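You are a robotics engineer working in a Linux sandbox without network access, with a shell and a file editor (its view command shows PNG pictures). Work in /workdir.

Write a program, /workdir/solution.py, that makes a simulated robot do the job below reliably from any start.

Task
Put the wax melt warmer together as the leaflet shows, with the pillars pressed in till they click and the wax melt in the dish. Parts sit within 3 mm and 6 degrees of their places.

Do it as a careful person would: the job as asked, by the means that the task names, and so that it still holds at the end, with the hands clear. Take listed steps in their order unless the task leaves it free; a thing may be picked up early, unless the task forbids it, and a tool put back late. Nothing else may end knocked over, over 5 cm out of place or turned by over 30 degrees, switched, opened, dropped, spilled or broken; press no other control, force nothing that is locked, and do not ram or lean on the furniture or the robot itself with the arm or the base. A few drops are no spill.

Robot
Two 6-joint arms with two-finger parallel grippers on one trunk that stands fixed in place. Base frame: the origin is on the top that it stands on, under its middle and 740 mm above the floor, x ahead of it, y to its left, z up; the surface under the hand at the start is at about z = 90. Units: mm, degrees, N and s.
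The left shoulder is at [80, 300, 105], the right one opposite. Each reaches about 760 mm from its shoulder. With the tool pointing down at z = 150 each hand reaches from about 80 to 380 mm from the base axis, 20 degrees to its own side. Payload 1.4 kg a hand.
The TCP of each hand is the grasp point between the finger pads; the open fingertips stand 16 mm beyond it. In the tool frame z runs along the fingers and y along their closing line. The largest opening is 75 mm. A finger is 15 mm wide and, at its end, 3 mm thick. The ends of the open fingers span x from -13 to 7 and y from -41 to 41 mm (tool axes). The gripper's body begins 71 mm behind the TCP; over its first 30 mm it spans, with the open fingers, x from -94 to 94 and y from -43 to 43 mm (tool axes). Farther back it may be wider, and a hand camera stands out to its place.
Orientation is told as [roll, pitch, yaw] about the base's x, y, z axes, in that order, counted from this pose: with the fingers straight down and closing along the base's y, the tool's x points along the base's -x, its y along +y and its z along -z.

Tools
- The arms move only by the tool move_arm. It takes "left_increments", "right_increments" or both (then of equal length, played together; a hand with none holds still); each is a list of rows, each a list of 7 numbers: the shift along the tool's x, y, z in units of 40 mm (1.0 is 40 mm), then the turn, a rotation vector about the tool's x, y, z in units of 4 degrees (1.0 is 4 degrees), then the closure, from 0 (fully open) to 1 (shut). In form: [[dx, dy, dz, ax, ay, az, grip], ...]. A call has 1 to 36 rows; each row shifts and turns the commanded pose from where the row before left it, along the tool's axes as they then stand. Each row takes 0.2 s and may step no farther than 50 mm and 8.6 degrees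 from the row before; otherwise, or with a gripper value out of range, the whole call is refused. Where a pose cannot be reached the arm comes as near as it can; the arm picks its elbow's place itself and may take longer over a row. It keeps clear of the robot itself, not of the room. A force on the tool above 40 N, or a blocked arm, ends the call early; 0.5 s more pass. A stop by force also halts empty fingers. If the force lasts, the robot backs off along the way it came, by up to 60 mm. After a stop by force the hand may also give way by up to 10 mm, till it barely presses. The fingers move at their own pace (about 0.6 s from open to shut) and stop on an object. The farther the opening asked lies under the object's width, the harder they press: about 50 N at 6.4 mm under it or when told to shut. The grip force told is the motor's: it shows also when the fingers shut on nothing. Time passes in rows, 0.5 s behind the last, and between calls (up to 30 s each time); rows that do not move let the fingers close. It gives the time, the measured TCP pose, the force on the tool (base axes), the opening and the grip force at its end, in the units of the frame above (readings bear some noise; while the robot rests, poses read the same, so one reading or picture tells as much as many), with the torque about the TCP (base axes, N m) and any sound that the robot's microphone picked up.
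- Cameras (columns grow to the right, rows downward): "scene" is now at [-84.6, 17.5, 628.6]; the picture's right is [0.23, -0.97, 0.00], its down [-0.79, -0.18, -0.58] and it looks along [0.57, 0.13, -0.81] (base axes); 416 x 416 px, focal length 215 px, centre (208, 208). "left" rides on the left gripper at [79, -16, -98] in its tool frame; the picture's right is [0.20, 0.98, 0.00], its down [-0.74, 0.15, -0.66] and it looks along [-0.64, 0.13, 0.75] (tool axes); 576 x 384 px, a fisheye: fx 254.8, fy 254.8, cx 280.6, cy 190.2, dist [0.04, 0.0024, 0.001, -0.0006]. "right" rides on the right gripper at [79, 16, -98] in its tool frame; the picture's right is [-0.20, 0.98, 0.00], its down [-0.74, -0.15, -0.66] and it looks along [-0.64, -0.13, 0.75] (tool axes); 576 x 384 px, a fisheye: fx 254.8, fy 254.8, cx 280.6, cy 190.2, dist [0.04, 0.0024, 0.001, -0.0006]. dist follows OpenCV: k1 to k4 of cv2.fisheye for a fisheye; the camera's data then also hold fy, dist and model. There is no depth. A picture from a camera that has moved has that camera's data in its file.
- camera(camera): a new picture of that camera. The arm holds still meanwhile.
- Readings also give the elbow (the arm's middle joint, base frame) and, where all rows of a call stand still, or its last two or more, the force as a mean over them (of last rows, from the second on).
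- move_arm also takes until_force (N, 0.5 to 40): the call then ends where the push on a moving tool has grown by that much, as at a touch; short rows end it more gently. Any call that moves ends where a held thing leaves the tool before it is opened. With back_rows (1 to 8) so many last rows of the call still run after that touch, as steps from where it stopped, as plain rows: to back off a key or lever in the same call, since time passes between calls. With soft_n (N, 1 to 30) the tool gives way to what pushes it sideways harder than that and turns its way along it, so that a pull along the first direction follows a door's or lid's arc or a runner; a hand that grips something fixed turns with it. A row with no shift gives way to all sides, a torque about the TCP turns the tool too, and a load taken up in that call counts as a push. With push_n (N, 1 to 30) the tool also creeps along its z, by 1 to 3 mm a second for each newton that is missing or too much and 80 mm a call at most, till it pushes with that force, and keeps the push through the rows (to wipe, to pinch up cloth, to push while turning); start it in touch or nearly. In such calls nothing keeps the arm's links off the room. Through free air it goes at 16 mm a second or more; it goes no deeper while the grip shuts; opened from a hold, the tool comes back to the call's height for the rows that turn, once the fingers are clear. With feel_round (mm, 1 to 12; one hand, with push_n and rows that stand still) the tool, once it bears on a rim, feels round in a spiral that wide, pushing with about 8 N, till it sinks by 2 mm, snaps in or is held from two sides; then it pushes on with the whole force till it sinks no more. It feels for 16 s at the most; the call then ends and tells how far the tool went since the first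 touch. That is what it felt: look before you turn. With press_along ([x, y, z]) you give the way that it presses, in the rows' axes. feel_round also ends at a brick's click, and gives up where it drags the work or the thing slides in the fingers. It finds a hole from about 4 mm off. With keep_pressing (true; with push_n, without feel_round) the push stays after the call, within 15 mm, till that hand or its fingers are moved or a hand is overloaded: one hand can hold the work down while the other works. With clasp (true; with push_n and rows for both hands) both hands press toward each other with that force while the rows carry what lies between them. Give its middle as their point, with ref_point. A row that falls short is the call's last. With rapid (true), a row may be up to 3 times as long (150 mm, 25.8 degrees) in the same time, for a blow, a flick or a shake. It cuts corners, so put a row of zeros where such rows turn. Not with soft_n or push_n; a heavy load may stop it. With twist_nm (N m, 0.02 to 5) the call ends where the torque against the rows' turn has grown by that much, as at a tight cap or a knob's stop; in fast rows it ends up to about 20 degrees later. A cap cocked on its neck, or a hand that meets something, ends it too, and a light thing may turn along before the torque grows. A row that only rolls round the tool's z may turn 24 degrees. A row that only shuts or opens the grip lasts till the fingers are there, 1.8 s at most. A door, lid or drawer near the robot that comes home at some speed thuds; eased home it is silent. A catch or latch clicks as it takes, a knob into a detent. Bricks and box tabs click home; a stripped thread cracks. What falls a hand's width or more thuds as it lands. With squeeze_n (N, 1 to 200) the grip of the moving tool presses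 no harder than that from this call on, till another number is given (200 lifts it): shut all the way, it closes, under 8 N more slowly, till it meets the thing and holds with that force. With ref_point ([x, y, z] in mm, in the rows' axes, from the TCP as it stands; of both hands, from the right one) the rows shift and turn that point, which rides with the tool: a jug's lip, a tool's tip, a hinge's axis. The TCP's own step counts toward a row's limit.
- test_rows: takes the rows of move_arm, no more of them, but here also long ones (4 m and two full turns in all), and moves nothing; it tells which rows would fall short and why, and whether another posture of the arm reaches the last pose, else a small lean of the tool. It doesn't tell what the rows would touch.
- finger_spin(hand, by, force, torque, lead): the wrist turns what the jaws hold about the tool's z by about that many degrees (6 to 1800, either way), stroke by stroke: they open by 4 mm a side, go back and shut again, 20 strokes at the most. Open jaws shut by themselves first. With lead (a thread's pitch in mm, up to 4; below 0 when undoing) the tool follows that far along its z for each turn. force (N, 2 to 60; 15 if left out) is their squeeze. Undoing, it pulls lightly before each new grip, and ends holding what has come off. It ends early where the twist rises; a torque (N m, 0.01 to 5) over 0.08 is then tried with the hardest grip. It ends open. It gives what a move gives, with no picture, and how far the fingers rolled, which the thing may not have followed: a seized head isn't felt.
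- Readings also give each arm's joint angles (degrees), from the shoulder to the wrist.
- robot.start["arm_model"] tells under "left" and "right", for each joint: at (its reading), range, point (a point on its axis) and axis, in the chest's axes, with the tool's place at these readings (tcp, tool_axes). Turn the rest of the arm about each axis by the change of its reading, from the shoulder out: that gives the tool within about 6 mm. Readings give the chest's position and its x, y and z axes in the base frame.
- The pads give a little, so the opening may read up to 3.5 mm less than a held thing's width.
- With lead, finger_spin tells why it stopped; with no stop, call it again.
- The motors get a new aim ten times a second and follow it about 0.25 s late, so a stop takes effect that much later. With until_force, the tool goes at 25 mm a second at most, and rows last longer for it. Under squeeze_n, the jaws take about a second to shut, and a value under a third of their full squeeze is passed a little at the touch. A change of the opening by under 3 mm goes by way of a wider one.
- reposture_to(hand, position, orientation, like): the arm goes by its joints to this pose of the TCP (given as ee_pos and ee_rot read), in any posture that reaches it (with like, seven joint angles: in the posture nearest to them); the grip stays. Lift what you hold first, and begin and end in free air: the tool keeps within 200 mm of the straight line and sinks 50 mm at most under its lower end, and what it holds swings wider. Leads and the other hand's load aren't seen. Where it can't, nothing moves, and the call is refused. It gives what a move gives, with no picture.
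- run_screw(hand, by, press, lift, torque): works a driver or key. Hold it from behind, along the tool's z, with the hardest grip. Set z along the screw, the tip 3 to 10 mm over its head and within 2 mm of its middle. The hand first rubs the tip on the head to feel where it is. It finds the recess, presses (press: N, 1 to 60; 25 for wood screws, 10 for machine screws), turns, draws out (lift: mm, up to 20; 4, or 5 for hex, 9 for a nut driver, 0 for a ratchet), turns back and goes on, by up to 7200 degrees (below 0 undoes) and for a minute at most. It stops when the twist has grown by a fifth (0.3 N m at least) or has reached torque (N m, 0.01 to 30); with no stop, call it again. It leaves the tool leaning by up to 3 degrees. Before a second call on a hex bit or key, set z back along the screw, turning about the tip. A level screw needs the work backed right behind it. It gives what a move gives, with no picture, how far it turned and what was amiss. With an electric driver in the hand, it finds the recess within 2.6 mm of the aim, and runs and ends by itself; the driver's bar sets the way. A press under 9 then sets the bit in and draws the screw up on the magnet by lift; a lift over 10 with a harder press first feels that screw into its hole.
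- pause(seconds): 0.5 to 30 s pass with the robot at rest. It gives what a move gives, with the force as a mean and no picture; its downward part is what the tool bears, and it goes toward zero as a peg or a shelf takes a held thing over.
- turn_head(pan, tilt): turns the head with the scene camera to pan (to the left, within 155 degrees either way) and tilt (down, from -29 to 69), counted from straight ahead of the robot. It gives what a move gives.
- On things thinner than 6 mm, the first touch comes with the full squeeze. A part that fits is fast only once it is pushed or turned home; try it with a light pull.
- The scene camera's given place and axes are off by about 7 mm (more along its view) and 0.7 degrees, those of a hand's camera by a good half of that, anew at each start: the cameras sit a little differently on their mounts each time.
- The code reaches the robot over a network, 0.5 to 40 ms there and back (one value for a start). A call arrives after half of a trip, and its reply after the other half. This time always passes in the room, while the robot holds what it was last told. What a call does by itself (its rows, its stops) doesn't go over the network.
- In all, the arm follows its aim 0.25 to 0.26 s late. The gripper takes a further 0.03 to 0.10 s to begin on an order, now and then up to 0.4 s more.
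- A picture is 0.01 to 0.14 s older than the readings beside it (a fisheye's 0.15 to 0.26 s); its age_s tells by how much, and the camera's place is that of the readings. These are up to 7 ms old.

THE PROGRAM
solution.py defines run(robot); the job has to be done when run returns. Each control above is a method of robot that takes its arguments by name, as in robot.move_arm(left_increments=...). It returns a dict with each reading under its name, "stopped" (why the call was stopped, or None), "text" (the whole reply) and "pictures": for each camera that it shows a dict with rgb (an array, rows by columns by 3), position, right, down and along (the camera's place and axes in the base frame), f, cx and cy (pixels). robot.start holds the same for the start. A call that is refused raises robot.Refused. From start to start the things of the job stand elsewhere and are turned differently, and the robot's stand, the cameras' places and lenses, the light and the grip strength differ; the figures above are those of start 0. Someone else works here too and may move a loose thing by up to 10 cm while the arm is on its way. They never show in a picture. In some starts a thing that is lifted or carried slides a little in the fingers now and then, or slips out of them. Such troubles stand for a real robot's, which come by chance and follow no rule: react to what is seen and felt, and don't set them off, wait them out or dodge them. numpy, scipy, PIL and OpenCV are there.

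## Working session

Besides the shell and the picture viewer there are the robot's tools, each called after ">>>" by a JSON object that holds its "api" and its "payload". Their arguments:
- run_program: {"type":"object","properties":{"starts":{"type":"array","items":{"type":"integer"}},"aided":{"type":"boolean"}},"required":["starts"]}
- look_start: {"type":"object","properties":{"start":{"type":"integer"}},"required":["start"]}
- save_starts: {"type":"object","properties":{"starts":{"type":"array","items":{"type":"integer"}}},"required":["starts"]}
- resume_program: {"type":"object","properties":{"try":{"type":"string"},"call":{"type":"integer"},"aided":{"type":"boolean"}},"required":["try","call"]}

Start 0 reads:
time_s: 0.0
left_ee_pos: [399.8, 297.7, 115.9]
left_ee_rot: [-0.2, -0.4, 0.1]
left_force: [-0.4, -0.6, 0.4]
left_wrist_torque: [-0.01, 0.01, 0.0]
left_gripper_width: 75.1
left_gripper_force: 0.1
left_joint angles: [0.2, 24.7, 0.0, 76.4, 78.5, 89.8, 0.3]
left_elbow: [187.8, 298.9, 346.3]
right_ee_pos: [398.1, -297.8, 131.0]
right_ee_rot: [0.2, -0.1, -0.2]
right_force: [0.5, -0.3, 1.0]
right_wrist_torque: [0.02, 0.01, -0.02]
right_gripper_width: 75.0
right_gripper_force: 0.1
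right_joint angles: [0.2, 24.8, 0.0, 72.8, 82.3, 89.8, 0.4]
right_elbow: [190.3, -297.7, 342.7]
chest position: [-0.1, 0.1, 105.0]
chest axes: [[1.0, 0.0, 0.0], [0.0, 1.0, 0.0], [0.0, 0.0, 1.0]]
head pan, tilt: [13.0, 54.4]
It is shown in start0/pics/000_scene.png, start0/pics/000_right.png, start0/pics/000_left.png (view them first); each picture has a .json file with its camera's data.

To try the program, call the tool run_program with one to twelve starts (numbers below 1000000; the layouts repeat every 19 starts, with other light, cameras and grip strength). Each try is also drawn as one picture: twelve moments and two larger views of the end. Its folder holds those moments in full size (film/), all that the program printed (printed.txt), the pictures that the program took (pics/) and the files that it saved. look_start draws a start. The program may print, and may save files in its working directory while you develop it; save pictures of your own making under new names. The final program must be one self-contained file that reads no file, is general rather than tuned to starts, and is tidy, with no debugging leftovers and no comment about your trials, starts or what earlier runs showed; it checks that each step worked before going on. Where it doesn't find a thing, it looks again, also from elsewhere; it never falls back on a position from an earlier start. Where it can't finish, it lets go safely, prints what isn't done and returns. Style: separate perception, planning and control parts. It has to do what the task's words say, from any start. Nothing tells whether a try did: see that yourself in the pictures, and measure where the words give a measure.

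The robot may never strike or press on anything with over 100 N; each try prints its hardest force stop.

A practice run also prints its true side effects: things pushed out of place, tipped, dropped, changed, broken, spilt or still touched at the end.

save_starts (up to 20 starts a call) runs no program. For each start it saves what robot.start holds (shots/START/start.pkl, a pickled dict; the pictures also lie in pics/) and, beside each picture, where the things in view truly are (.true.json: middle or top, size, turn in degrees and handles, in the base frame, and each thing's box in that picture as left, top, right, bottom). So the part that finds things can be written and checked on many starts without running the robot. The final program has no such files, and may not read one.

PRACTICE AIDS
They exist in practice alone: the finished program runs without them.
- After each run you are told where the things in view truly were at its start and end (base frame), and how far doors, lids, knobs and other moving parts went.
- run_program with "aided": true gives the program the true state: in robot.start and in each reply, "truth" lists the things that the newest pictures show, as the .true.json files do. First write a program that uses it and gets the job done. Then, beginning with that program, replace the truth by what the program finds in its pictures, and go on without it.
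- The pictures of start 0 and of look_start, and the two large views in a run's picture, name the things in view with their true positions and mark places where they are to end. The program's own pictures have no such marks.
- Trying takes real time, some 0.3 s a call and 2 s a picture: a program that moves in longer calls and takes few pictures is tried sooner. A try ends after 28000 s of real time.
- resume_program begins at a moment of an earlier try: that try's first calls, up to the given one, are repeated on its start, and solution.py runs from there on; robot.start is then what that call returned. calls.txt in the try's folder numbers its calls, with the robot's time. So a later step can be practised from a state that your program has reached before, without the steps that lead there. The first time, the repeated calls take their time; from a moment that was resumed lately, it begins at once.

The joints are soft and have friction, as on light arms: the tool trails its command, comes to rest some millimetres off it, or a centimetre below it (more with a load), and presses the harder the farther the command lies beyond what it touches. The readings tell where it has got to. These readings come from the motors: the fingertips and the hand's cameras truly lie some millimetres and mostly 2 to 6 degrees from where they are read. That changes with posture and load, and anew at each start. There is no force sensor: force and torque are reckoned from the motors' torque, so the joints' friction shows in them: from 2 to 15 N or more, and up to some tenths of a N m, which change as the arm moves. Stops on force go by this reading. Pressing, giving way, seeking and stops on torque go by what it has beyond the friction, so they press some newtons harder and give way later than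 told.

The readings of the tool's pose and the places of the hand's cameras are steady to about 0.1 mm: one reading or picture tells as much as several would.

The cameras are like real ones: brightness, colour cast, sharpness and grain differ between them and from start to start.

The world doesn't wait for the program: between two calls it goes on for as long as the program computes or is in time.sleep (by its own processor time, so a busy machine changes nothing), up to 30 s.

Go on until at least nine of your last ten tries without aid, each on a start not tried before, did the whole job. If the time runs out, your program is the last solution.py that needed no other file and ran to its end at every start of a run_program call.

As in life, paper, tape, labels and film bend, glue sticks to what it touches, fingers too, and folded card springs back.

```bash
cd /workdir && ls -laR . | head -50 && cat start0/pics/*.json; nproc; free -g; python3 -V; pip list 2>/dev/null
```

```text
.:
total 16
drwxr-xr-x  4 agent agent 4096 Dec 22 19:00 .
drwxr-xr-x 22 root  root  4096 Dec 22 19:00 ..
drwxr-xr-x  2 agent agent 4096 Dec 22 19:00 pics
drwxr-xr-x  3 agent agent 4096 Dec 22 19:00 start0

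./pics:
total 8
drwxr-xr-x 2 agent agent 4096 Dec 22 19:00 .
drwxr-xr-x 4 agent agent 4096 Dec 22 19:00 ..

./start0:
total 12
drwxr-xr-x 3 agent agent 4096 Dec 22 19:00 .
drwxr-xr-x 4 agent agent 4096 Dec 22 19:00 ..
drwxr-xr-x 2 agent agent 4096 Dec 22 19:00 pics

./start0/pics:
total 836
drwxr-xr-x 2 agent agent   4096 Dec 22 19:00 .
drwxr-xr-x 3 agent agent   4096 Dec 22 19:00 ..
-rw-r--r-- 1 agent agent    267 Jan  1  1970 000_left.json
-rw-r--r-- 1 agent agent 287881 Jan  1  1970 000_left.png
-rw-r--r-- 1 agent agent    269 Jan  1  1970 000_right.json
-rw-r--r-- 1 agent agent 262968 Jan  1  1970 000_right.png
-rw-r--r-- 1 agent agent    193 Jan  1  1970 000_scene.json
-rw-r--r-- 1 agent agent 275303 Jan  1  1970 000_scene.png
{"position": [321.2, 281.6, 212.6], "right": [-0.2038, 0.979, -0.0057], "down": [0.7347, 0.1569, 0.6599], "along": [0.647, 0.1304, -0.7513], "f": 254.8, "cx": 280.6, "cy": 190.2, "fy": 254.8, "dist": [0.04, 0.0024, 0.001, -0.0006], "model": "fisheye", "age_s": 0.233}{"position": [318.2, -280.9, 228.5], "right": [0.2067, 0.9784, 0.0023], "down": [0.7377, -0.1575, 0.6564], "along": [0.6426, -0.134, -0.7544], "f": 254.8, "cx": 280.6, "cy": 190.2, "fy": 254.8, "dist": [0.04, 0.0024, 0.001, -0.0006], "model": "fisheye", "age_s": 0.169}{"position": [-84.6, 17.5, 628.6], "right": [0.2254, -0.9743, 0.0], "down": [-0.7926, -0.1834, -0.5815], "along": [0.5665, 0.131, -0.8136], "f": 214.6, "cx": 208.0, "cy": 208.0, "age_s": 0.038}2
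               total        used        free      shared  buff/cache   available
Mem:               3           0           3           0           0           3
Swap:              0           0           0
Python 3.13.15
```

View /workdir/start0/pics/000_scene.png

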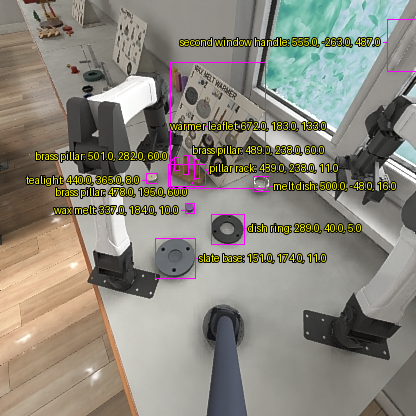

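View /workdir/start0/pics/000_right.png

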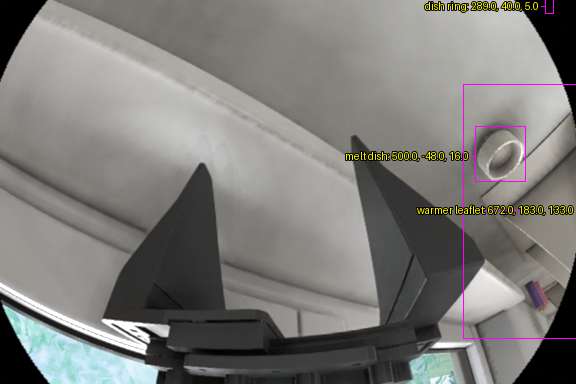

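View /workdir/start0/pics/000_left.png

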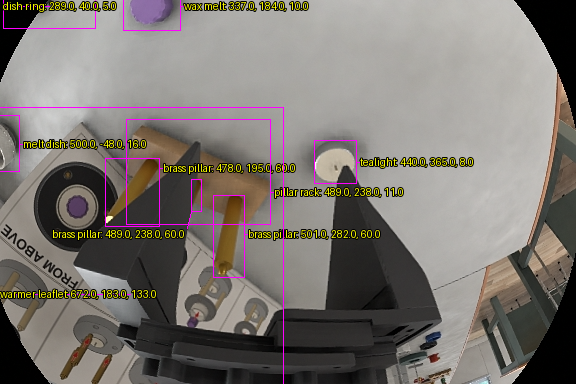

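>>> {"api": "save_starts", "payload": {"starts": [0,1,2,3,4,5,6,7,8,9,10,11,12,13,14,15,16,17,18]}}

```text
shots/0: start.pkl, pics/000_scene.true.json, pics/000_right.true.json, pics/000_left.true.json
shots/1: start.pkl, pics/000_scene.true.json, pics/000_right.true.json, pics/000_left.true.json
shots/2: start.pkl, pics/000_scene.true.json, pics/000_right.true.json, pics/000_left.true.json
shots/3: start.pkl, pics/000_scene.true.json, pics/000_right.true.json, pics/000_left.true.json
shots/4: start.pkl, pics/000_scene.true.json, pics/000_right.true.json, pics/000_left.true.json
shots/5: start.pkl, pics/000_scene.true.json, pics/000_right.true.json, pics/000_left.true.json
shots/6: start.pkl, pics/000_scene.true.json, pics/000_right.true.json, pics/000_left.true.json
shots/7: start.pkl, pics/000_scene.true.json, pics/000_right.true.json, pics/000_left.true.json
shots/8: start.pkl, pics/000_scene.true.json, pics/000_right.true.json, pics/000_left.true.json
shots/9: start.pkl, pics/000_scene.true.json, pics/000_right.true.json, pics/000_left.true.json
shots/10: start.pkl, pics/000_scene.true.json, pics/000_right.true.json, pics/000_left.true.json
shots/11: start.pkl, pics/000_scene.true.json, pics/000_right.true.json, pics/000_left.true.json
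shots/12: start.pkl, pics/000_scene.true.json, pics/000_right.true.json, pics/000_left.true.json
shots/13: start.pkl, pics/000_scene.true.json, pics/000_right.true.json, pics/000_left.true.json
shots/14: start.pkl, pics/000_scene.true.json, pics/000_right.true.json, pics/000_left.true.json
shots/15: start.pkl, pics/000_scene.true.json, pics/000_right.true.json, pics/000_left.true.json
shots/16: start.pkl, pics/000_scene.true.json, pics/000_right.true.json, pics/000_left.true.json
shots/17: start.pkl, pics/000_scene.true.json, pics/000_right.true.json, pics/000_left.true.json
shots/18: start.pkl, pics/000_scene.true.json, pics/000_right.true.json, pics/000_left.true.json
```

```bash
cd /workdir && ls -R shots | head -40; cat shots/0/pics/*scene*.true.json; python3 -c "
import numpy, scipy, cv2, PIL
print(numpy.__version__, scipy.__version__, cv2.__version__, PIL.__version__)"; python3 -c "import matplotlib" ; python3 -c "import torch"; python3 -c "import sklearn"; which gcc g++ cc
```

```text
shots:
0
1
10
11
12
13
14
15
16
17
18
2
3
4
5
6
7
8
9

shots/0:
pics
start.pkl

shots/0/pics:
000_left.json
000_left.png
000_left.true.json
000_right.json
000_right.png
000_right.true.json
000_scene.json
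000_scene.png
000_scene.true.json

shots/1:
pics
start.pkl

{"time_s": 0.0, "things": [{"name": "slate base", "centre": [151.0, 174.0, 11.0], "size": [116.0, 116.0, 22.0], "yaw": -15.0, "tilt": 0, "foot_top_z": [0.0, 22.0], "box": [155, 238, 195, 278]}, {"name": "tealight", "centre": [440.0, 365.0, 8.0], "size": [38.0, 38.0, 16.0], "yaw": 94.0, "tilt": 0, "foot_top_z": [0.0, 16.0], "box": [146, 173, 157, 183]}, {"name": "dish ring", "centre": [289.0, 40.0, 5.0], "size": [108.0, 108.0, 9.0], "yaw": -89.0, "tilt": 0, "foot_top_z": [0.0, 9.0], "box": [211, 214, 244, 244]}, {"name": "melt dish", "centre": [500.0, -48.0, 16.0], "size": [58.0, 58.0, 32.0], "yaw": 100.0, "tilt": 0, "foot_top_z": [0.0, 32.0], "box": [253, 176, 269, 191]}, {"name": "wax melt", "centre": [337.0, 184.0, 10.0], "size": [29.0, 29.0, 19.0], "yaw": 149.0, "tilt": 0, "foot_top_z": [0.0, 19.0], "box": [185, 203, 194, 213]}, {"name": "brass pillar", "centre": [501.0, 282.0, 60.0], "size": [15.0, 15.0, 98.0], "yaw": -105.0, "tilt": 0, "foot_top_z": [11.0, 109.0], "box": [174, 157, 179, 170]}, {"name": "brass pillar", "centre": [489.0, 238.0, 60.0], "size": [15.0, 15.0, 98.0], "yaw": -105.0, "tilt": 0, "foot_top_z": [11.0, 109.0], "box": [183, 155, 188, 174]}, {"name": "brass pillar", "centre": [478.0, 195.0, 60.0], "size": [15.0, 15.0, 98.0], "yaw": -105.0, "tilt": 0, "foot_top_z": [11.0, 109.0], "box": [194, 159, 199, 178]}, {"name": "pillar rack", "centre": [489.0, 238.0, 11.0], "size": [140.0, 50.0, 22.0], "yaw": -105.0, "tilt": 0, "foot_top_z": [0.0, 22.0], "box": [168, 164, 205, 186]}, {"name": "warmer leaflet", "centre": [672.0, 183.0, 133.0], "size": [420.0, 193.0, 265.0], "yaw": -135.0, "tilt": 0, "foot_top_z": [0.0, 265.0], "box": [170, 62, 265, 188]}, {"name": "second window handle", "centre": [555.0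, -263.0, 487.0], "handles": [[549.0, -258.0, 448.0]], "moves": "turns", "axis": [-0.71, 0.71, 0.0], "pivot": [579.0, -288.0, 528.0], "now": 0.0, "shut_open": [0.0, 90.0], "box": [387, 19, 416, 71]}]}2.3.5 1.16.1 4.12.0 12.3.0Traceback (most recent call last):
  File "<string>", line 1, in <module>
    import matplotlib
ModuleNotFoundError: No module named 'matplotlib'
Traceback (most recent call last):
  File "<string>", line 1, in <module>
    import torch
ModuleNotFoundError: No module named 'torch'
Traceback (most recent call last):
  File "<string>", line 1, in <module>
    import sklearn
ModuleNotFoundError: No module named 'sklearn'
which: no gcc in (/usr/local/sbin:/usr/local/bin:/usr/sbin:/usr/bin:/sbin:/bin)
which: no g++ in (/usr/local/sbin:/usr/local/bin:/usr/sbin:/usr/bin:/sbin:/bin)
which: no cc in (/usr/local/sbin:/usr/local/bin:/usr/sbin:/usr/bin:/sbin:/bin)
```

```bash
cd /workdir && cat > show.py <<'E'
import pickle,json,glob,sys
import numpy as np
np.set_printoptions(precision=2,suppress=True,linewidth=200)
s=pickle.load(open('shots/0/start.pkl','rb'))
for k,v in s.items():
    if k=='pictures':
        for c,p in v.items(): print(c,{a:(b if a!='rgb' else b.shape) for a,b in p.items()})
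    else: print(k,repr(v))
for i in range(19):
    s=pickle.load(open(f'shots/{i}/start.pkl','rb'))
    th={}
    for f in glob.glob(f'shots/{i}/pics/*.true.json'):
        for t in json.load(open(f))['things']:
            th[(t['name'],tuple(t['centre']))]=t
    print('---',i,s['left_ee_pos'],s['right_ee_pos'],s.get('head pan, tilt'),s['pictures']['scene']['position'],s['pictures']['scene']['f'],s['pictures']['left']['f'])
    for k,t in sorted(th.items()):
        print('   ',t['name'],t['centre'],t.get('size'),t.get('yaw'),t.get('foot_top_z'))
E
python3 show.py
```

```text
stopped None
text 'time_s: 0.0\nleft_ee_pos: [399.8, 297.7, 115.9]\nleft_ee_rot: [-0.2, -0.4, 0.1]\nleft_force: [-0.4, -0.6, 0.4]\nleft_wrist_torque: [-0.01, 0.01, 0.0]\nleft_gripper_width: 75.1\nleft_gripper_force: 0.1\nleft_joint angles: [0.2, 24.7, 0.0, 76.4, 78.5, 89.8, 0.3]\nleft_elbow: [187.8, 298.9, 346.3]\nright_ee_pos: [398.1, -297.8, 131.0]\nright_ee_rot: [0.2, -0.1, -0.2]\nright_force: [0.5, -0.3, 1.0]\nright_wrist_torque: [0.02, 0.01, -0.02]\nright_gripper_width: 75.0\nright_gripper_force: 0.1\nright_joint angles: [0.2, 24.8, 0.0, 72.8, 82.3, 89.8, 0.4]\nright_elbow: [190.3, -297.7, 342.7]\nchest position: [-0.1, 0.1, 105.0]\nchest axes: [[1.0, 0.0, 0.0], [0.0, 1.0, 0.0], [0.0, 0.0, 1.0]]\nhead pan, tilt: [13.0, 54.4]'
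time_s 0.0
left_ee_pos [399.8, 297.7, 115.9]
left_ee_rot [-0.2, -0.4, 0.1]
left_force [-0.4, -0.6, 0.4]
left_wrist_torque [-0.01, 0.01, 0.0]
left_gripper_width 75.1
left_gripper_force 0.1
left_joint angles [0.2, 24.7, 0.0, 76.4, 78.5, 89.8, 0.3]
left_elbow [187.8, 298.9, 346.3]
right_ee_pos [398.1, -297.8, 131.0]
right_ee_rot [0.2, -0.1, -0.2]
right_force [0.5, -0.3, 1.0]
right_wrist_torque [0.02, 0.01, -0.02]
right_gripper_width 75.0
right_gripper_force 0.1
right_joint angles [0.2, 24.8, 0.0, 72.8, 82.3, 89.8, 0.4]
right_elbow [190.3, -297.7, 342.7]
chest position [-0.1, 0.1, 105.0]
chest axes [[1.0, 0.0, 0.0], [0.0, 1.0, 0.0], [0.0, 0.0, 1.0]]
head pan, tilt [13.0, 54.4]
scene {'position': array([-84.6,  17.5, 628.6]), 'right': array([ 0.23, -0.97,  0.  ]), 'down': array([-0.79, -0.18, -0.58]), 'along': array([ 0.57,  0.13, -0.81]), 'f': 214.6, 'cx': 208.0, 'cy': 208.0, 'age_s': 0.038, 'rgb': (416, 416, 3)}
right {'position': array([ 318.2, -280.9,  228.5]), 'right': array([0.21, 0.98, 0.  ]), 'down': array([ 0.74, -0.16,  0.66]), 'along': array([ 0.64, -0.13, -0.75]), 'f': 254.8, 'cx': 280.6, 'cy': 190.2, 'fy': 254.8, 'dist': array([ 0.04,  0.  ,  0.  , -0.  ]), 'model': 'fisheye', 'age_s': 0.169, 'rgb': (384, 576, 3)}
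left {'position': array([321.2, 281.6, 212.6]), 'right': array([-0.2 ,  0.98, -0.01]), 'down': array([0.73, 0.16, 0.66]), 'along': array([ 0.65,  0.13, -0.75]), 'f': 254.8, 'cx': 280.6, 'cy': 190.2, 'fy': 254.8, 'dist': array([ 0.04,  0.  ,  0.  , -0.  ]), 'model': 'fisheye', 'age_s': 0.233, 'rgb': (384, 576, 3)}
arm_model {'left': {'at': [0.23, 24.69, 0.0, 76.44, 78.49, 89.77, 0.33], 'range': [[-148.0, 173.0], [-88.0, 118.0], [0.0, 0.0], [2.0, 175.0], [-88.0, 88.0], [2.0, 178.0], [-118.0, 118.0]], 'point': [[60.0, 300.0, -40.9], [80.0, 299.9, 0.0], [80.0, 299.9, 0.0], [190.3, 299.5, 239.9], [442.3, 298.4, 251.5], [482.2, 298.3, 177.7], [443.0, 298.3, 142.2]], 'axis': [[0.0, 0.0, -1.0], [0.004, 1.0, 0.0], [0.0, 0.0, 0.0], [0.004, 1.0, 0.0], [0.004, 1.0, 0.0], [1.0, -0.004, 0.0067], [-0.0067, 0.0041, 1.0]], 'slides': [False, False, False, False, False, False, False], 'tcp': [399.9, 297.7, 10.9], 'tool_axes': [[-1.0, -0.0018, -0.0067], [-0.0018, 1.0, -0.0041], [0.0067, -0.0041, -1.0]]}, 'right': {'at': [0.24, 24.83, 0.0, 72.82, 82.27, 89.84, 0.42], 'range': [[-148.0, 173.0], [-88.0, 118.0], [0.0, 0.0], [2.0, 175.0], [-88.0, 88.0], [2.0, 178.0], [-118.0, 118.0]], 'point': [[60.0, -300.0, -40.9], [80.0, -299.9, 0.0], [80.0, -299.9, 0.0], [190.9, -299.4, 239.6], [441.7, -298.4, 266.5], [481.3, -298.2, 192.5], [441.8, -298.3, 157.2]], 'axis': [[0.0, 0.0, 1.0], [-0.0042, 1.0, 0.0], [0.0, 0.0, 0.0], [-0.0042, 1.0, 0.0], [-0.0042, 1.0, 0.0], [-1.0, -0.0042, -0.0014], [0.0014, 0.0028, -1.0]], 'slides': [False, False, False, False, False, False, False], 'tcp': [398.0, -297.8, 26.1], 'tool_axes': [[-1.0, 0.0031, -0.0014], [0.0031, 1.0, 0.0028], [0.0014, 0.0028, -1.0]]}}
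--- 0 [399.8, 297.7, 115.9] [398.1, -297.8, 131.0] [13.0, 54.4] [-84.6  17.5 628.6] 214.6 254.8
    brass pillar [478.0, 195.0, 60.0] [15.0, 15.0, 98.0] -105.0 [11.0, 109.0]
    brass pillar [489.0, 238.0, 60.0] [15.0, 15.0, 98.0] -105.0 [11.0, 109.0]
    brass pillar [501.0, 282.0, 60.0] [15.0, 15.0, 98.0] -105.0 [11.0, 109.0]
    dish ring [289.0, 40.0, 5.0] [108.0, 108.0, 9.0] -89.0 [0.0, 9.0]
    melt dish [500.0, -48.0, 16.0] [58.0, 58.0, 32.0] 100.0 [0.0, 32.0]
    pillar rack [489.0, 238.0, 11.0] [140.0, 50.0, 22.0] -105.0 [0.0, 22.0]
    second window handle [555.0, -263.0, 487.0] None None None
    slate base [151.0, 174.0, 11.0] [116.0, 116.0, 22.0] -15.0 [0.0, 22.0]
    tealight [440.0, 365.0, 8.0] [38.0, 38.0, 16.0] 94.0 [0.0, 16.0]
    warmer leaflet [672.0, 183.0, 133.0] [420.0, 193.0, 265.0] -135.0 [0.0, 265.0]
    wax melt [337.0, 184.0, 10.0] [29.0, 29.0, 19.0] 149.0 [0.0, 19.0]
--- 1 [397.6, 297.9, 132.0] [388.2, -219.6, 130.9] [37.4, 56.7] [-100.6   45.4  625.7] 165.5 254.8
    brass pillar [361.0, 267.0, 60.0] [15.0, 15.0, 98.0] -134.0 [11.0, 109.0]
    brass pillar [392.0, 300.0, 60.0] [15.0, 15.0, 98.0] -134.0 [11.0, 109.0]
    brass pillar [423.0, 332.0, 60.0] [15.0, 15.0, 98.0] -134.0 [11.0, 109.0]
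    dish ring [257.0, 147.0, 5.0] [108.0, 108.0, 9.0] 153.0 [0.0, 9.0]
    melt dish [158.0, -30.0, 16.0] [58.0, 58.0, 32.0] 49.0 [0.0, 32.0]
    pillar rack [392.0, 300.0, 11.0] [140.0, 50.0, 22.0] -134.0 [0.0, 22.0]
    slate base [207.0, 450.0, 11.0] [116.0, 116.0, 22.0] -92.0 [0.0, 22.0]
    tealight [312.0, 339.0, 8.0] [38.0, 38.0, 16.0] -91.0 [0.0, 16.0]
    warmer leaflet [635.0, 183.0, 133.0] [420.0, 193.0, 265.0] -149.0 [0.0, 265.0]
    wax melt [476.0, 384.0, 10.0] [29.0, 29.0, 19.0] 151.0 [0.0, 19.0]
--- 2 [187.3, 626.6, 121.6] [397.6, -297.8, 131.4] [28.1, 63.2] [-101.2   31.3  617.7] 179.7 254.8
    brass pillar [423.0, 239.0, 60.0] [15.0, 15.0, 98.0] -130.0 [11.0, 109.0]
    brass pillar [451.0, 273.0, 60.0] [15.0, 15.0, 98.0] -130.0 [11.0, 109.0]
    brass pillar [480.0, 308.0, 60.0] [15.0, 15.0, 98.0] -130.0 [11.0, 109.0]
    dish ring [177.0, 44.0, 5.0] [108.0, 108.0, 9.0] 76.0 [0.0, 9.0]
    melt dish [412.0, -20.0, 16.0] [58.0, 58.0, 32.0] -37.0 [0.0, 32.0]
    pillar rack [451.0, 273.0, 11.0] [140.0, 50.0, 22.0] -130.0 [0.0, 22.0]
    slate base [311.0, 166.0, 11.0] [116.0, 116.0, 22.0] -61.0 [0.0, 22.0]
    tealight [337.0, 357.0, 8.0] [38.0, 38.0, 16.0] -148.0 [0.0, 16.0]
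    wax melt [252.0, 405.0, 10.0] [29.0, 29.0, 19.0] -4.0 [0.0, 19.0]
--- 3 [190.1, 625.4, 117.1] [399.1, -297.9, 130.4] [17.9, 56.3] [-87.7  23.3 625.2] 177.9 254.8
    brass pillar [442.0, 331.0, 60.0] [15.0, 15.0, 98.0] -131.0 [11.0, 109.0]
    brass pillar [471.0, 366.0, 60.0] [15.0, 15.0, 98.0] -131.0 [11.0, 109.0]
    brass pillar [500.0, 400.0, 60.0] [15.0, 15.0, 98.0] -131.0 [11.0, 109.0]
    dish ring [198.0, 110.0, 5.0] [108.0, 108.0, 9.0] -105.0 [0.0, 9.0]
    melt dish [318.0, -79.0, 16.0] [58.0, 58.0, 32.0] 165.0 [0.0, 32.0]
    pillar rack [471.0, 366.0, 11.0] [140.0, 50.0, 22.0] -131.0 [0.0, 22.0]
    second window handle [590.0, -228.0, 487.0] None None None
    slate base [348.0, 259.0, 11.0] [116.0, 116.0, 22.0] -125.0 [0.0, 22.0]
    tealight [630.0, 414.0, 8.0] [38.0, 38.0, 16.0] -39.0 [0.0, 16.0]
    wax melt [427.0, -35.0, 10.0] [29.0, 29.0, 19.0] -83.0 [0.0, 19.0]
--- 4 [399.7, 297.8, 131.7] [397.3, -297.9, 131.3] [23.5, 59.4] [-94.5  28.5 622.2] 159.8 254.8
    brass pillar [387.0, 250.0, 60.0] [15.0, 15.0, 98.0] -159.0 [11.0, 109.0]
    brass pillar [429.0, 266.0, 60.0] [15.0, 15.0, 98.0] -159.0 [11.0, 109.0]
    brass pillar [471.0, 282.0, 60.0] [15.0, 15.0, 98.0] -159.0 [11.0, 109.0]
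    dish ring [150.0, 38.0, 5.0] [108.0, 108.0, 9.0] 54.0 [0.0, 9.0]
    melt dish [395.0, 47.0, 16.0] [58.0, 58.0, 32.0] 35.0 [0.0, 32.0]
    pillar rack [429.0, 266.0, 11.0] [140.0, 50.0, 22.0] -159.0 [0.0, 22.0]
    second window handle [555.0, -263.0, 487.0] None None None
    slate base [239.0, 226.0, 11.0] [116.0, 116.0, 22.0] -123.0 [0.0, 22.0]
    tealight [246.0, 367.0, 8.0] [38.0, 38.0, 16.0] -132.0 [0.0, 16.0]
    warmer leaflet [701.0, 136.0, 133.0] [420.0, 193.0, 265.0] -136.0 [0.0, 265.0]
    wax melt [467.0, 151.0, 10.0] [29.0, 29.0, 19.0] -97.0 [0.0, 19.0]
--- 5 [398.4, 297.8, 131.3] [398.1, -298.3, 130.7] [13.3, 53.1] [-83.3  18.2 630.4] 213.1 254.8
    brass pillar [463.0, 298.0, 60.0] [15.0, 15.0, 98.0] -166.0 [11.0, 109.0]
    brass pillar [506.0, 309.0, 60.0] [15.0, 15.0, 98.0] -166.0 [11.0, 109.0]
    brass pillar [550.0, 320.0, 60.0] [15.0, 15.0, 98.0] -166.0 [11.0, 109.0]
    dish ring [198.0, -22.0, 5.0] [108.0, 108.0, 9.0] -115.0 [0.0, 9.0]
    melt dish [357.0, -100.0, 16.0] [58.0, 58.0, 32.0] 53.0 [0.0, 32.0]
    pillar rack [506.0, 309.0, 11.0] [140.0, 50.0, 22.0] -166.0 [0.0, 22.0]
    second window handle [590.0, -228.0, 487.0] None None None
    slate base [341.0, 222.0, 11.0] [116.0, 116.0, 22.0] 168.0 [0.0, 22.0]
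    tealight [310.0, 80.0, 8.0] [38.0, 38.0, 16.0] 16.0 [0.0, 16.0]
    warmer leaflet [660.0, 108.0, 133.0] [420.0, 193.0, 265.0] -141.0 [0.0, 265.0]
    wax melt [327.0, 411.0, 10.0] [29.0, 29.0, 19.0] -146.0 [0.0, 19.0]
--- 6 [396.2, 297.7, 131.7] [399.0, -297.9, 130.8] [3.9, 53.9] [-82.    5.2 629.4] 206.8 254.8
    brass pillar [378.0, 211.0, 60.0] [15.0, 15.0, 98.0] -63.0 [11.0, 109.0]
    brass pillar [399.0, 171.0, 60.0] [15.0, 15.0, 98.0] -63.0 [11.0, 109.0]
    brass pillar [419.0, 131.0, 60.0] [15.0, 15.0, 98.0] -63.0 [11.0, 109.0]
    dish ring [240.0, -50.0, 5.0] [108.0, 108.0, 9.0] 96.0 [0.0, 9.0]
    melt dish [379.0, -81.0, 16.0] [58.0, 58.0, 32.0] -122.0 [0.0, 32.0]
    pillar rack [399.0, 171.0, 11.0] [140.0, 50.0, 22.0] -63.0 [0.0, 22.0]
    slate base [506.0, -217.0, 11.0] [116.0, 116.0, 22.0] 83.0 [0.0, 22.0]
    tealight [269.0, 335.0, 8.0] [38.0, 38.0, 16.0] 54.0 [0.0, 16.0]
    warmer leaflet [617.0, 309.0, 133.0] [420.0, 193.0, 265.0] -89.0 [0.0, 265.0]
    wax melt [374.0, 395.0, 10.0] [29.0, 29.0, 19.0] 94.0 [0.0, 19.0]
--- 7 [157.9, 539.4, 126.6] [389.0, -219.5, 130.8] [24.7, 55.2] [-90.4  32.  627.7] 192.4 254.8
    brass pillar [497.0, 284.0, 60.0] [15.0, 15.0, 98.0] -135.0 [11.0, 109.0]
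    brass pillar [529.0, 316.0, 60.0] [15.0, 15.0, 98.0] -135.0 [11.0, 109.0]
    brass pillar [561.0, 348.0, 60.0] [15.0, 15.0, 98.0] -135.0 [11.0, 109.0]
    dish ring [253.0, 109.0, 5.0] [108.0, 108.0, 9.0] -131.0 [0.0, 9.0]
    melt dish [392.0, 6.0, 16.0] [58.0, 58.0, 32.0] -92.0 [0.0, 32.0]
    pillar rack [529.0, 316.0, 11.0] [140.0, 50.0, 22.0] -135.0 [0.0, 22.0]
    second window handle [555.0, -193.0, 487.0] None None None
    slate base [328.0, 232.0, 11.0] [116.0, 116.0, 22.0] 142.0 [0.0, 22.0]
    tealight [297.0, 380.0, 8.0] [38.0, 38.0, 16.0] 55.0 [0.0, 16.0]
    wax melt [181.0, 444.0, 10.0] [29.0, 29.0, 19.0] -96.0 [0.0, 19.0]
--- 8 [398.2, 298.3, 131.7] [398.8, -297.9, 131.1] [14.4, 56.7] [-87.6  18.6 625.6] 157.9 254.8
    brass pillar [314.0, 212.0, 60.0] [15.0, 15.0, 98.0] -153.0 [11.0, 109.0]
    brass pillar [354.0, 232.0, 60.0] [15.0, 15.0, 98.0] -153.0 [11.0, 109.0]
    brass pillar [394.0, 253.0, 60.0] [15.0, 15.0, 98.0] -153.0 [11.0, 109.0]
    dish ring [191.0, 22.0, 5.0] [108.0, 108.0, 9.0] 170.0 [0.0, 9.0]
    melt dish [381.0, -64.0, 16.0] [58.0, 58.0, 32.0] 176.0 [0.0, 32.0]
    pillar rack [354.0, 232.0, 11.0] [140.0, 50.0, 22.0] -153.0 [0.0, 22.0]
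    second window handle [555.0, -263.0, 487.0] None None None
    slate base [378.0, 426.0, 11.0] [116.0, 116.0, 22.0] 133.0 [0.0, 22.0]
    tealight [243.0, 180.0, 8.0] [38.0, 38.0, 16.0] -80.0 [0.0, 16.0]
    warmer leaflet [635.0, 109.0, 133.0] [420.0, 193.0, 265.0] -136.0 [0.0, 265.0]
    wax melt [632.0, 328.0, 10.0] [29.0, 29.0, 19.0] -138.0 [0.0, 19.0]
--- 9 [399.5, 297.9, 118.8] [397.4, -298.2, 131.3] [14.1, 49.9] [-80.1  20.1 635. ] 196.8 254.8
    brass pillar [498.0, 256.0, 60.0] [15.0, 15.0, 98.0] -134.0 [11.0, 109.0]
    brass pillar [529.0, 289.0, 60.0] [15.0, 15.0, 98.0] -134.0 [11.0, 109.0]
    brass pillar [560.0, 321.0, 60.0] [15.0, 15.0, 98.0] -134.0 [11.0, 109.0]
    dish ring [262.0, 215.0, 5.0] [108.0, 108.0, 9.0] 66.0 [0.0, 9.0]
    melt dish [468.0, -55.0, 16.0] [58.0, 58.0, 32.0] 57.0 [0.0, 32.0]
    pillar rack [529.0, 289.0, 11.0] [140.0, 50.0, 22.0] -134.0 [0.0, 22.0]
    second window handle [590.0, -228.0, 487.0] None None None
    slate base [351.0, 405.0, 11.0] [116.0, 116.0, 22.0] -35.0 [0.0, 22.0]
    tealight [436.0, 139.0, 8.0] [38.0, 38.0, 16.0] -100.0 [0.0, 16.0]
    warmer leaflet [714.0, 158.0, 133.0] [420.0, 193.0, 265.0] -137.0 [0.0, 265.0]
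    wax melt [492.0, 177.0, 10.0] [29.0, 29.0, 19.0] -139.0 [0.0, 19.0]
--- 10 [398.2, 297.6, 136.4] [388.5, -219.4, 131.0] [20.7, 65.8] [-100.9   22.2  614.7] 192.3 254.8
    brass pillar [424.0, 80.0, 60.0] [15.0, 15.0, 98.0] -124.0 [11.0, 109.0]
    brass pillar [449.0, 117.0, 60.0] [15.0, 15.0, 98.0] -124.0 [11.0, 109.0]
    brass pillar [474.0, 154.0, 60.0] [15.0, 15.0, 98.0] -124.0 [11.0, 109.0]
    dish ring [84.0, -88.0, 5.0] [108.0, 108.0, 9.0] 49.0 [0.0, 9.0]
    melt dish [413.0, -61.0, 16.0] [58.0, 58.0, 32.0] -86.0 [0.0, 32.0]
    pillar rack [449.0, 117.0, 11.0] [140.0, 50.0, 22.0] -124.0 [0.0, 22.0]
    slate base [241.0, 165.0, 11.0] [116.0, 116.0, 22.0] -47.0 [0.0, 22.0]
    tealight [364.0, 277.0, 8.0] [38.0, 38.0, 16.0] 108.0 [0.0, 16.0]
    warmer leaflet [655.0, 88.0, 133.0] [420.0, 193.0, 265.0] -139.0 [0.0, 265.0]
    wax melt [242.0, 376.0, 10.0] [29.0, 29.0, 19.0] -78.0 [0.0, 19.0]
--- 11 [396.8, 297.6, 131.8] [398.6, -298.0, 131.1] [12.3, 64.7] [-97.   13.8 616. ] 181.0 254.8
    brass pillar [401.0, 164.0, 60.0] [15.0, 15.0, 98.0] -91.0 [11.0, 109.0]
    brass pillar [402.0, 209.0, 60.0] [15.0, 15.0, 98.0] -91.0 [11.0, 109.0]
    brass pillar [403.0, 254.0, 60.0] [15.0, 15.0, 98.0] -91.0 [11.0, 109.0]
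    dish ring [334.0, -171.0, 5.0] [108.0, 108.0, 9.0] 103.0 [0.0, 9.0]
    melt dish [424.0, -48.0, 16.0] [58.0, 58.0, 32.0] 63.0 [0.0, 32.0]
    pillar rack [402.0, 209.0, 11.0] [140.0, 50.0, 22.0] -91.0 [0.0, 22.0]
    slate base [147.0, -37.0, 11.0] [116.0, 116.0, 22.0] 9.0 [0.0, 22.0]
    tealight [301.0, 131.0, 8.0] [38.0, 38.0, 16.0] -122.0 [0.0, 16.0]
    warmer leaflet [594.0, 269.0, 133.0] [420.0, 193.0, 265.0] -94.0 [0.0, 265.0]
    wax melt [230.0, 289.0, 10.0] [29.0, 29.0, 19.0] -48.0 [0.0, 19.0]
--- 12 [158.4, 539.6, 131.6] [388.1, -219.7, 130.6] [17.0, 55.7] [-87.4  22.2 627. ] 173.9 254.8
    brass pillar [506.0, 272.0, 60.0] [15.0, 15.0, 98.0] -128.0 [11.0, 109.0]
    brass pillar [534.0, 307.0, 60.0] [15.0, 15.0, 98.0] -128.0 [11.0, 109.0]
    brass pillar [562.0, 342.0, 60.0] [15.0, 15.0, 98.0] -128.0 [11.0, 109.0]
    dish ring [219.0, 97.0, 5.0] [108.0, 108.0, 9.0] 22.0 [0.0, 9.0]
    melt dish [301.0, -53.0, 16.0] [58.0, 58.0, 32.0] -88.0 [0.0, 32.0]
    second window handle [555.0, -193.0, 487.0] None None None
    slate base [308.0, 307.0, 11.0] [116.0, 116.0, 22.0] -79.0 [0.0, 22.0]
    tealight [340.0, 156.0, 8.0] [38.0, 38.0, 16.0] 37.0 [0.0, 16.0]
    wax melt [462.0, 384.0, 10.0] [29.0, 29.0, 19.0] 53.0 [0.0, 19.0]
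--- 13 [398.9, 297.8, 131.3] [397.8, -298.1, 130.6] [20.1, 59.0] [-92.5  24.8 622.7] 175.2 254.8
    brass pillar [432.0, 267.0, 60.0] [15.0, 15.0, 98.0] -119.0 [11.0, 109.0]
    brass pillar [454.0, 306.0, 60.0] [15.0, 15.0, 98.0] -119.0 [11.0, 109.0]
    brass pillar [475.0, 346.0, 60.0] [15.0, 15.0, 98.0] -119.0 [11.0, 109.0]
    dish ring [116.0, 86.0, 5.0] [108.0, 108.0, 9.0] -145.0 [0.0, 9.0]
    melt dish [338.0, 6.0, 16.0] [58.0, 58.0, 32.0] -63.0 [0.0, 32.0]
    pillar rack [454.0, 306.0, 11.0] [140.0, 50.0, 22.0] -119.0 [0.0, 22.0]
    second window handle [555.0, -263.0, 487.0] None None None
    slate base [271.0, 321.0, 11.0] [116.0, 116.0, 22.0] -147.0 [0.0, 22.0]
    tealight [284.0, 81.0, 8.0] [38.0, 38.0, 16.0] -176.0 [0.0, 16.0]
    warmer leaflet [640.0, 258.0, 133.0] [420.0, 193.0, 265.0] -134.0 [0.0, 265.0]
    wax melt [402.0, 372.0, 10.0] [29.0, 29.0, 19.0] 66.0 [0.0, 19.0]
--- 14 [399.8, 298.2, 114.1] [389.4, -219.1, 131.0] [12.8, 48.1] [-77.9  18.6 637.7] 201.6 254.8
    brass pillar [394.0, 303.0, 60.0] [15.0, 15.0, 98.0] -142.0 [11.0, 109.0]
    brass pillar [429.0, 331.0, 60.0] [15.0, 15.0, 98.0] -142.0 [11.0, 109.0]
    brass pillar [464.0, 359.0, 60.0] [15.0, 15.0, 98.0] -142.0 [11.0, 109.0]
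    dish ring [295.0, 99.0, 5.0] [108.0, 108.0, 9.0] -58.0 [0.0, 9.0]
    melt dish [420.0, -15.0, 16.0] [58.0, 58.0, 32.0] 6.0 [0.0, 32.0]
    pillar rack [429.0, 331.0, 11.0] [140.0, 50.0, 22.0] -142.0 [0.0, 22.0]
    second window handle [555.0, -193.0, 487.0] None None None
    slate base [504.0, 475.0, 11.0] [116.0, 116.0, 22.0] 48.0 [0.0, 22.0]
    tealight [341.0, 378.0, 8.0] [38.0, 38.0, 16.0] -16.0 [0.0, 16.0]
    warmer leaflet [628.0, 229.0, 133.0] [420.0, 193.0, 265.0] -137.0 [0.0, 265.0]
    wax melt [354.0, 240.0, 10.0] [29.0, 29.0, 19.0] -155.0 [0.0, 19.0]
--- 15 [398.8, 297.7, 122.0] [389.8, -219.3, 130.6] [16.3, 51.0] [-82.   22.8 633.5] 204.3 254.8
    brass pillar [484.0, 227.0, 60.0] [15.0, 15.0, 98.0] -114.0 [11.0, 109.0]
    brass pillar [503.0, 268.0, 60.0] [15.0, 15.0, 98.0] -114.0 [11.0, 109.0]
    brass pillar [521.0, 309.0, 60.0] [15.0, 15.0, 98.0] -114.0 [11.0, 109.0]
    dish ring [346.0, 165.0, 5.0] [108.0, 108.0, 9.0] -23.0 [0.0, 9.0]
    melt dish [138.0, 196.0, 16.0] [58.0, 58.0, 32.0] 81.0 [0.0, 32.0]
    pillar rack [503.0, 268.0, 11.0] [140.0, 50.0, 22.0] -114.0 [0.0, 22.0]
    second window handle [520.0, -228.0, 487.0] None None None
    slate base [261.0, -1.0, 11.0] [116.0, 116.0, 22.0] 164.0 [0.0, 22.0]
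    tealight [369.0, 437.0, 8.0] [38.0, 38.0, 16.0] 49.0 [0.0, 16.0]
    warmer leaflet [632.0, 118.0, 133.0] [420.0, 193.0, 265.0] -135.0 [0.0, 265.0]
    wax melt [453.0, 345.0, 10.0] [29.0, 29.0, 19.0] -24.0 [0.0, 19.0]
--- 16 [399.6, 297.5, 118.6] [398.8, -298.2, 131.1] [12.1, 57.2] [-87.4  15.5 625.1] 198.6 254.8
    brass pillar [503.0, 156.0, 60.0] [15.0, 15.0, 98.0] -131.0 [11.0, 109.0]
    brass pillar [532.0, 190.0, 60.0] [15.0, 15.0, 98.0] -131.0 [11.0, 109.0]
    brass pillar [562.0, 224.0, 60.0] [15.0, 15.0, 98.0] -131.0 [11.0, 109.0]
    dish ring [156.0, 2.0, 5.0] [108.0, 108.0, 9.0] 52.0 [0.0, 9.0]
    melt dish [311.0, -28.0, 16.0] [58.0, 58.0, 32.0] -137.0 [0.0, 32.0]
    pillar rack [532.0, 190.0, 11.0] [140.0, 50.0, 22.0] -131.0 [0.0, 22.0]
    second window handle [555.0, -263.0, 487.0] None None None
    slate base [325.0, 163.0, 11.0] [116.0, 116.0, 22.0] 159.0 [0.0, 22.0]
    tealight [600.0, 328.0, 8.0] [38.0, 38.0, 16.0] 161.0 [0.0, 16.0]
    warmer leaflet [718.0, 129.0, 133.0] [420.0, 193.0, 265.0] -134.0 [0.0, 265.0]
    wax melt [443.0, 294.0, 10.0] [29.0, 29.0, 19.0] 89.0 [0.0, 19.0]
--- 17 [398.7, 297.8, 132.4] [397.6, -298.0, 131.5] [-6.1, 55.1] [-83.8  -8.2 627.8] 208.9 254.8
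    brass pillar [372.0, 224.0, 60.0] [15.0, 15.0, 98.0] -87.0 [11.0, 109.0]
    brass pillar [375.0, 179.0, 60.0] [15.0, 15.0, 98.0] -87.0 [11.0, 109.0]
    brass pillar [377.0, 134.0, 60.0] [15.0, 15.0, 98.0] -87.0 [11.0, 109.0]
    dish ring [421.0, -81.0, 5.0] [108.0, 108.0, 9.0] 125.0 [0.0, 9.0]
    melt dish [342.0, -269.0, 16.0] [58.0, 58.0, 32.0] 119.0 [0.0, 32.0]
    pillar rack [375.0, 179.0, 11.0] [140.0, 50.0, 22.0] -87.0 [0.0, 22.0]
    slate base [169.0, -97.0, 11.0] [116.0, 116.0, 22.0] -110.0 [0.0, 22.0]
    tealight [175.0, 115.0, 8.0] [38.0, 38.0, 16.0] -33.0 [0.0, 16.0]
    warmer leaflet [551.0, 236.0, 133.0] [420.0, 193.0, 265.0] -92.0 [0.0, 265.0]
    wax melt [264.0, 174.0, 10.0] [29.0, 29.0, 19.0] 145.0 [0.0, 19.0]
--- 18 [158.4, 539.4, 130.6] [389.3, -219.3, 130.4] [37.5, 48.2] [-93.3  51.2 637.5] 164.8 254.8
    brass pillar [465.0, 317.0, 60.0] [15.0, 15.0, 98.0] -144.0 [11.0, 109.0]
    brass pillar [501.0, 344.0, 60.0] [15.0, 15.0, 98.0] -144.0 [11.0, 109.0]
    dish ring [183.0, 182.0, 5.0] [108.0, 108.0, 9.0] -133.0 [0.0, 9.0]
    melt dish [234.0, 13.0, 16.0] [58.0, 58.0, 32.0] 28.0 [0.0, 32.0]
    pillar rack [501.0, 344.0, 11.0] [140.0, 50.0, 22.0] -144.0 [0.0, 22.0]
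    slate base [380.0, 177.0, 11.0] [116.0, 116.0, 22.0] -125.0 [0.0, 22.0]
    tealight [216.0, 420.0, 8.0] [38.0, 38.0, 16.0] 179.0 [0.0, 16.0]
    wax melt [257.0, 349.0, 10.0] [29.0, 29.0, 19.0] -45.0 [0.0, 19.0]
```

```bash
cd /workdir && mkdir -p v && cat > mont.py <<'E'
import sys,cv2,numpy as np
def montage(files,out,cols,scale=1.0,labels=None):
    ims=[cv2.imread(f) if isinstance(f,str) else f for f in files]
    ims=[cv2.resize(i,None,fx=scale,fy=scale,interpolation=cv2.INTER_CUBIC if scale>1 else cv2.INTER_AREA) for i in ims]
    h=max(i.shape[0] for i in ims);w=max(i.shape[1] for i in ims)
    rows=(len(ims)+cols-1)//cols
    M=np.zeros((rows*h,cols*w,3),np.uint8)
    for k,i in enumerate(ims):
        r,c=divmod(k,cols)
        M[r*h:r*h+i.shape[0],c*w:c*w+i.shape[1]]=i
        lab=labels[k] if labels else (files[k][-28:] if isinstance(files[k],str) else str(k))
        cv2.putText(M,lab,(c*w+3,r*h+12),0,0.4,(0,255,255),1)
    cv2.imwrite(out,M)
if __name__=='__main__':
    montage(sys.argv[4:],sys.argv[1],int(sys.argv[2]),float(sys.argv[3]))
E
python3 mont.py v/s1.png 3 1.3 shots/{0,1,2,3,4,5,6,7,8}/pics/000_scene.png
python3 mont.py v/s2.png 4 1.1 shots/{9,10,11,12,13,14,15,16,17,18}/pics/000_scene.png
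python3 mont.py v/l1.png 3 1 shots/{0,1,4,5,6,8,9,10,11,13,14,17}/pics/000_left.png
```

```text
(no output)
```

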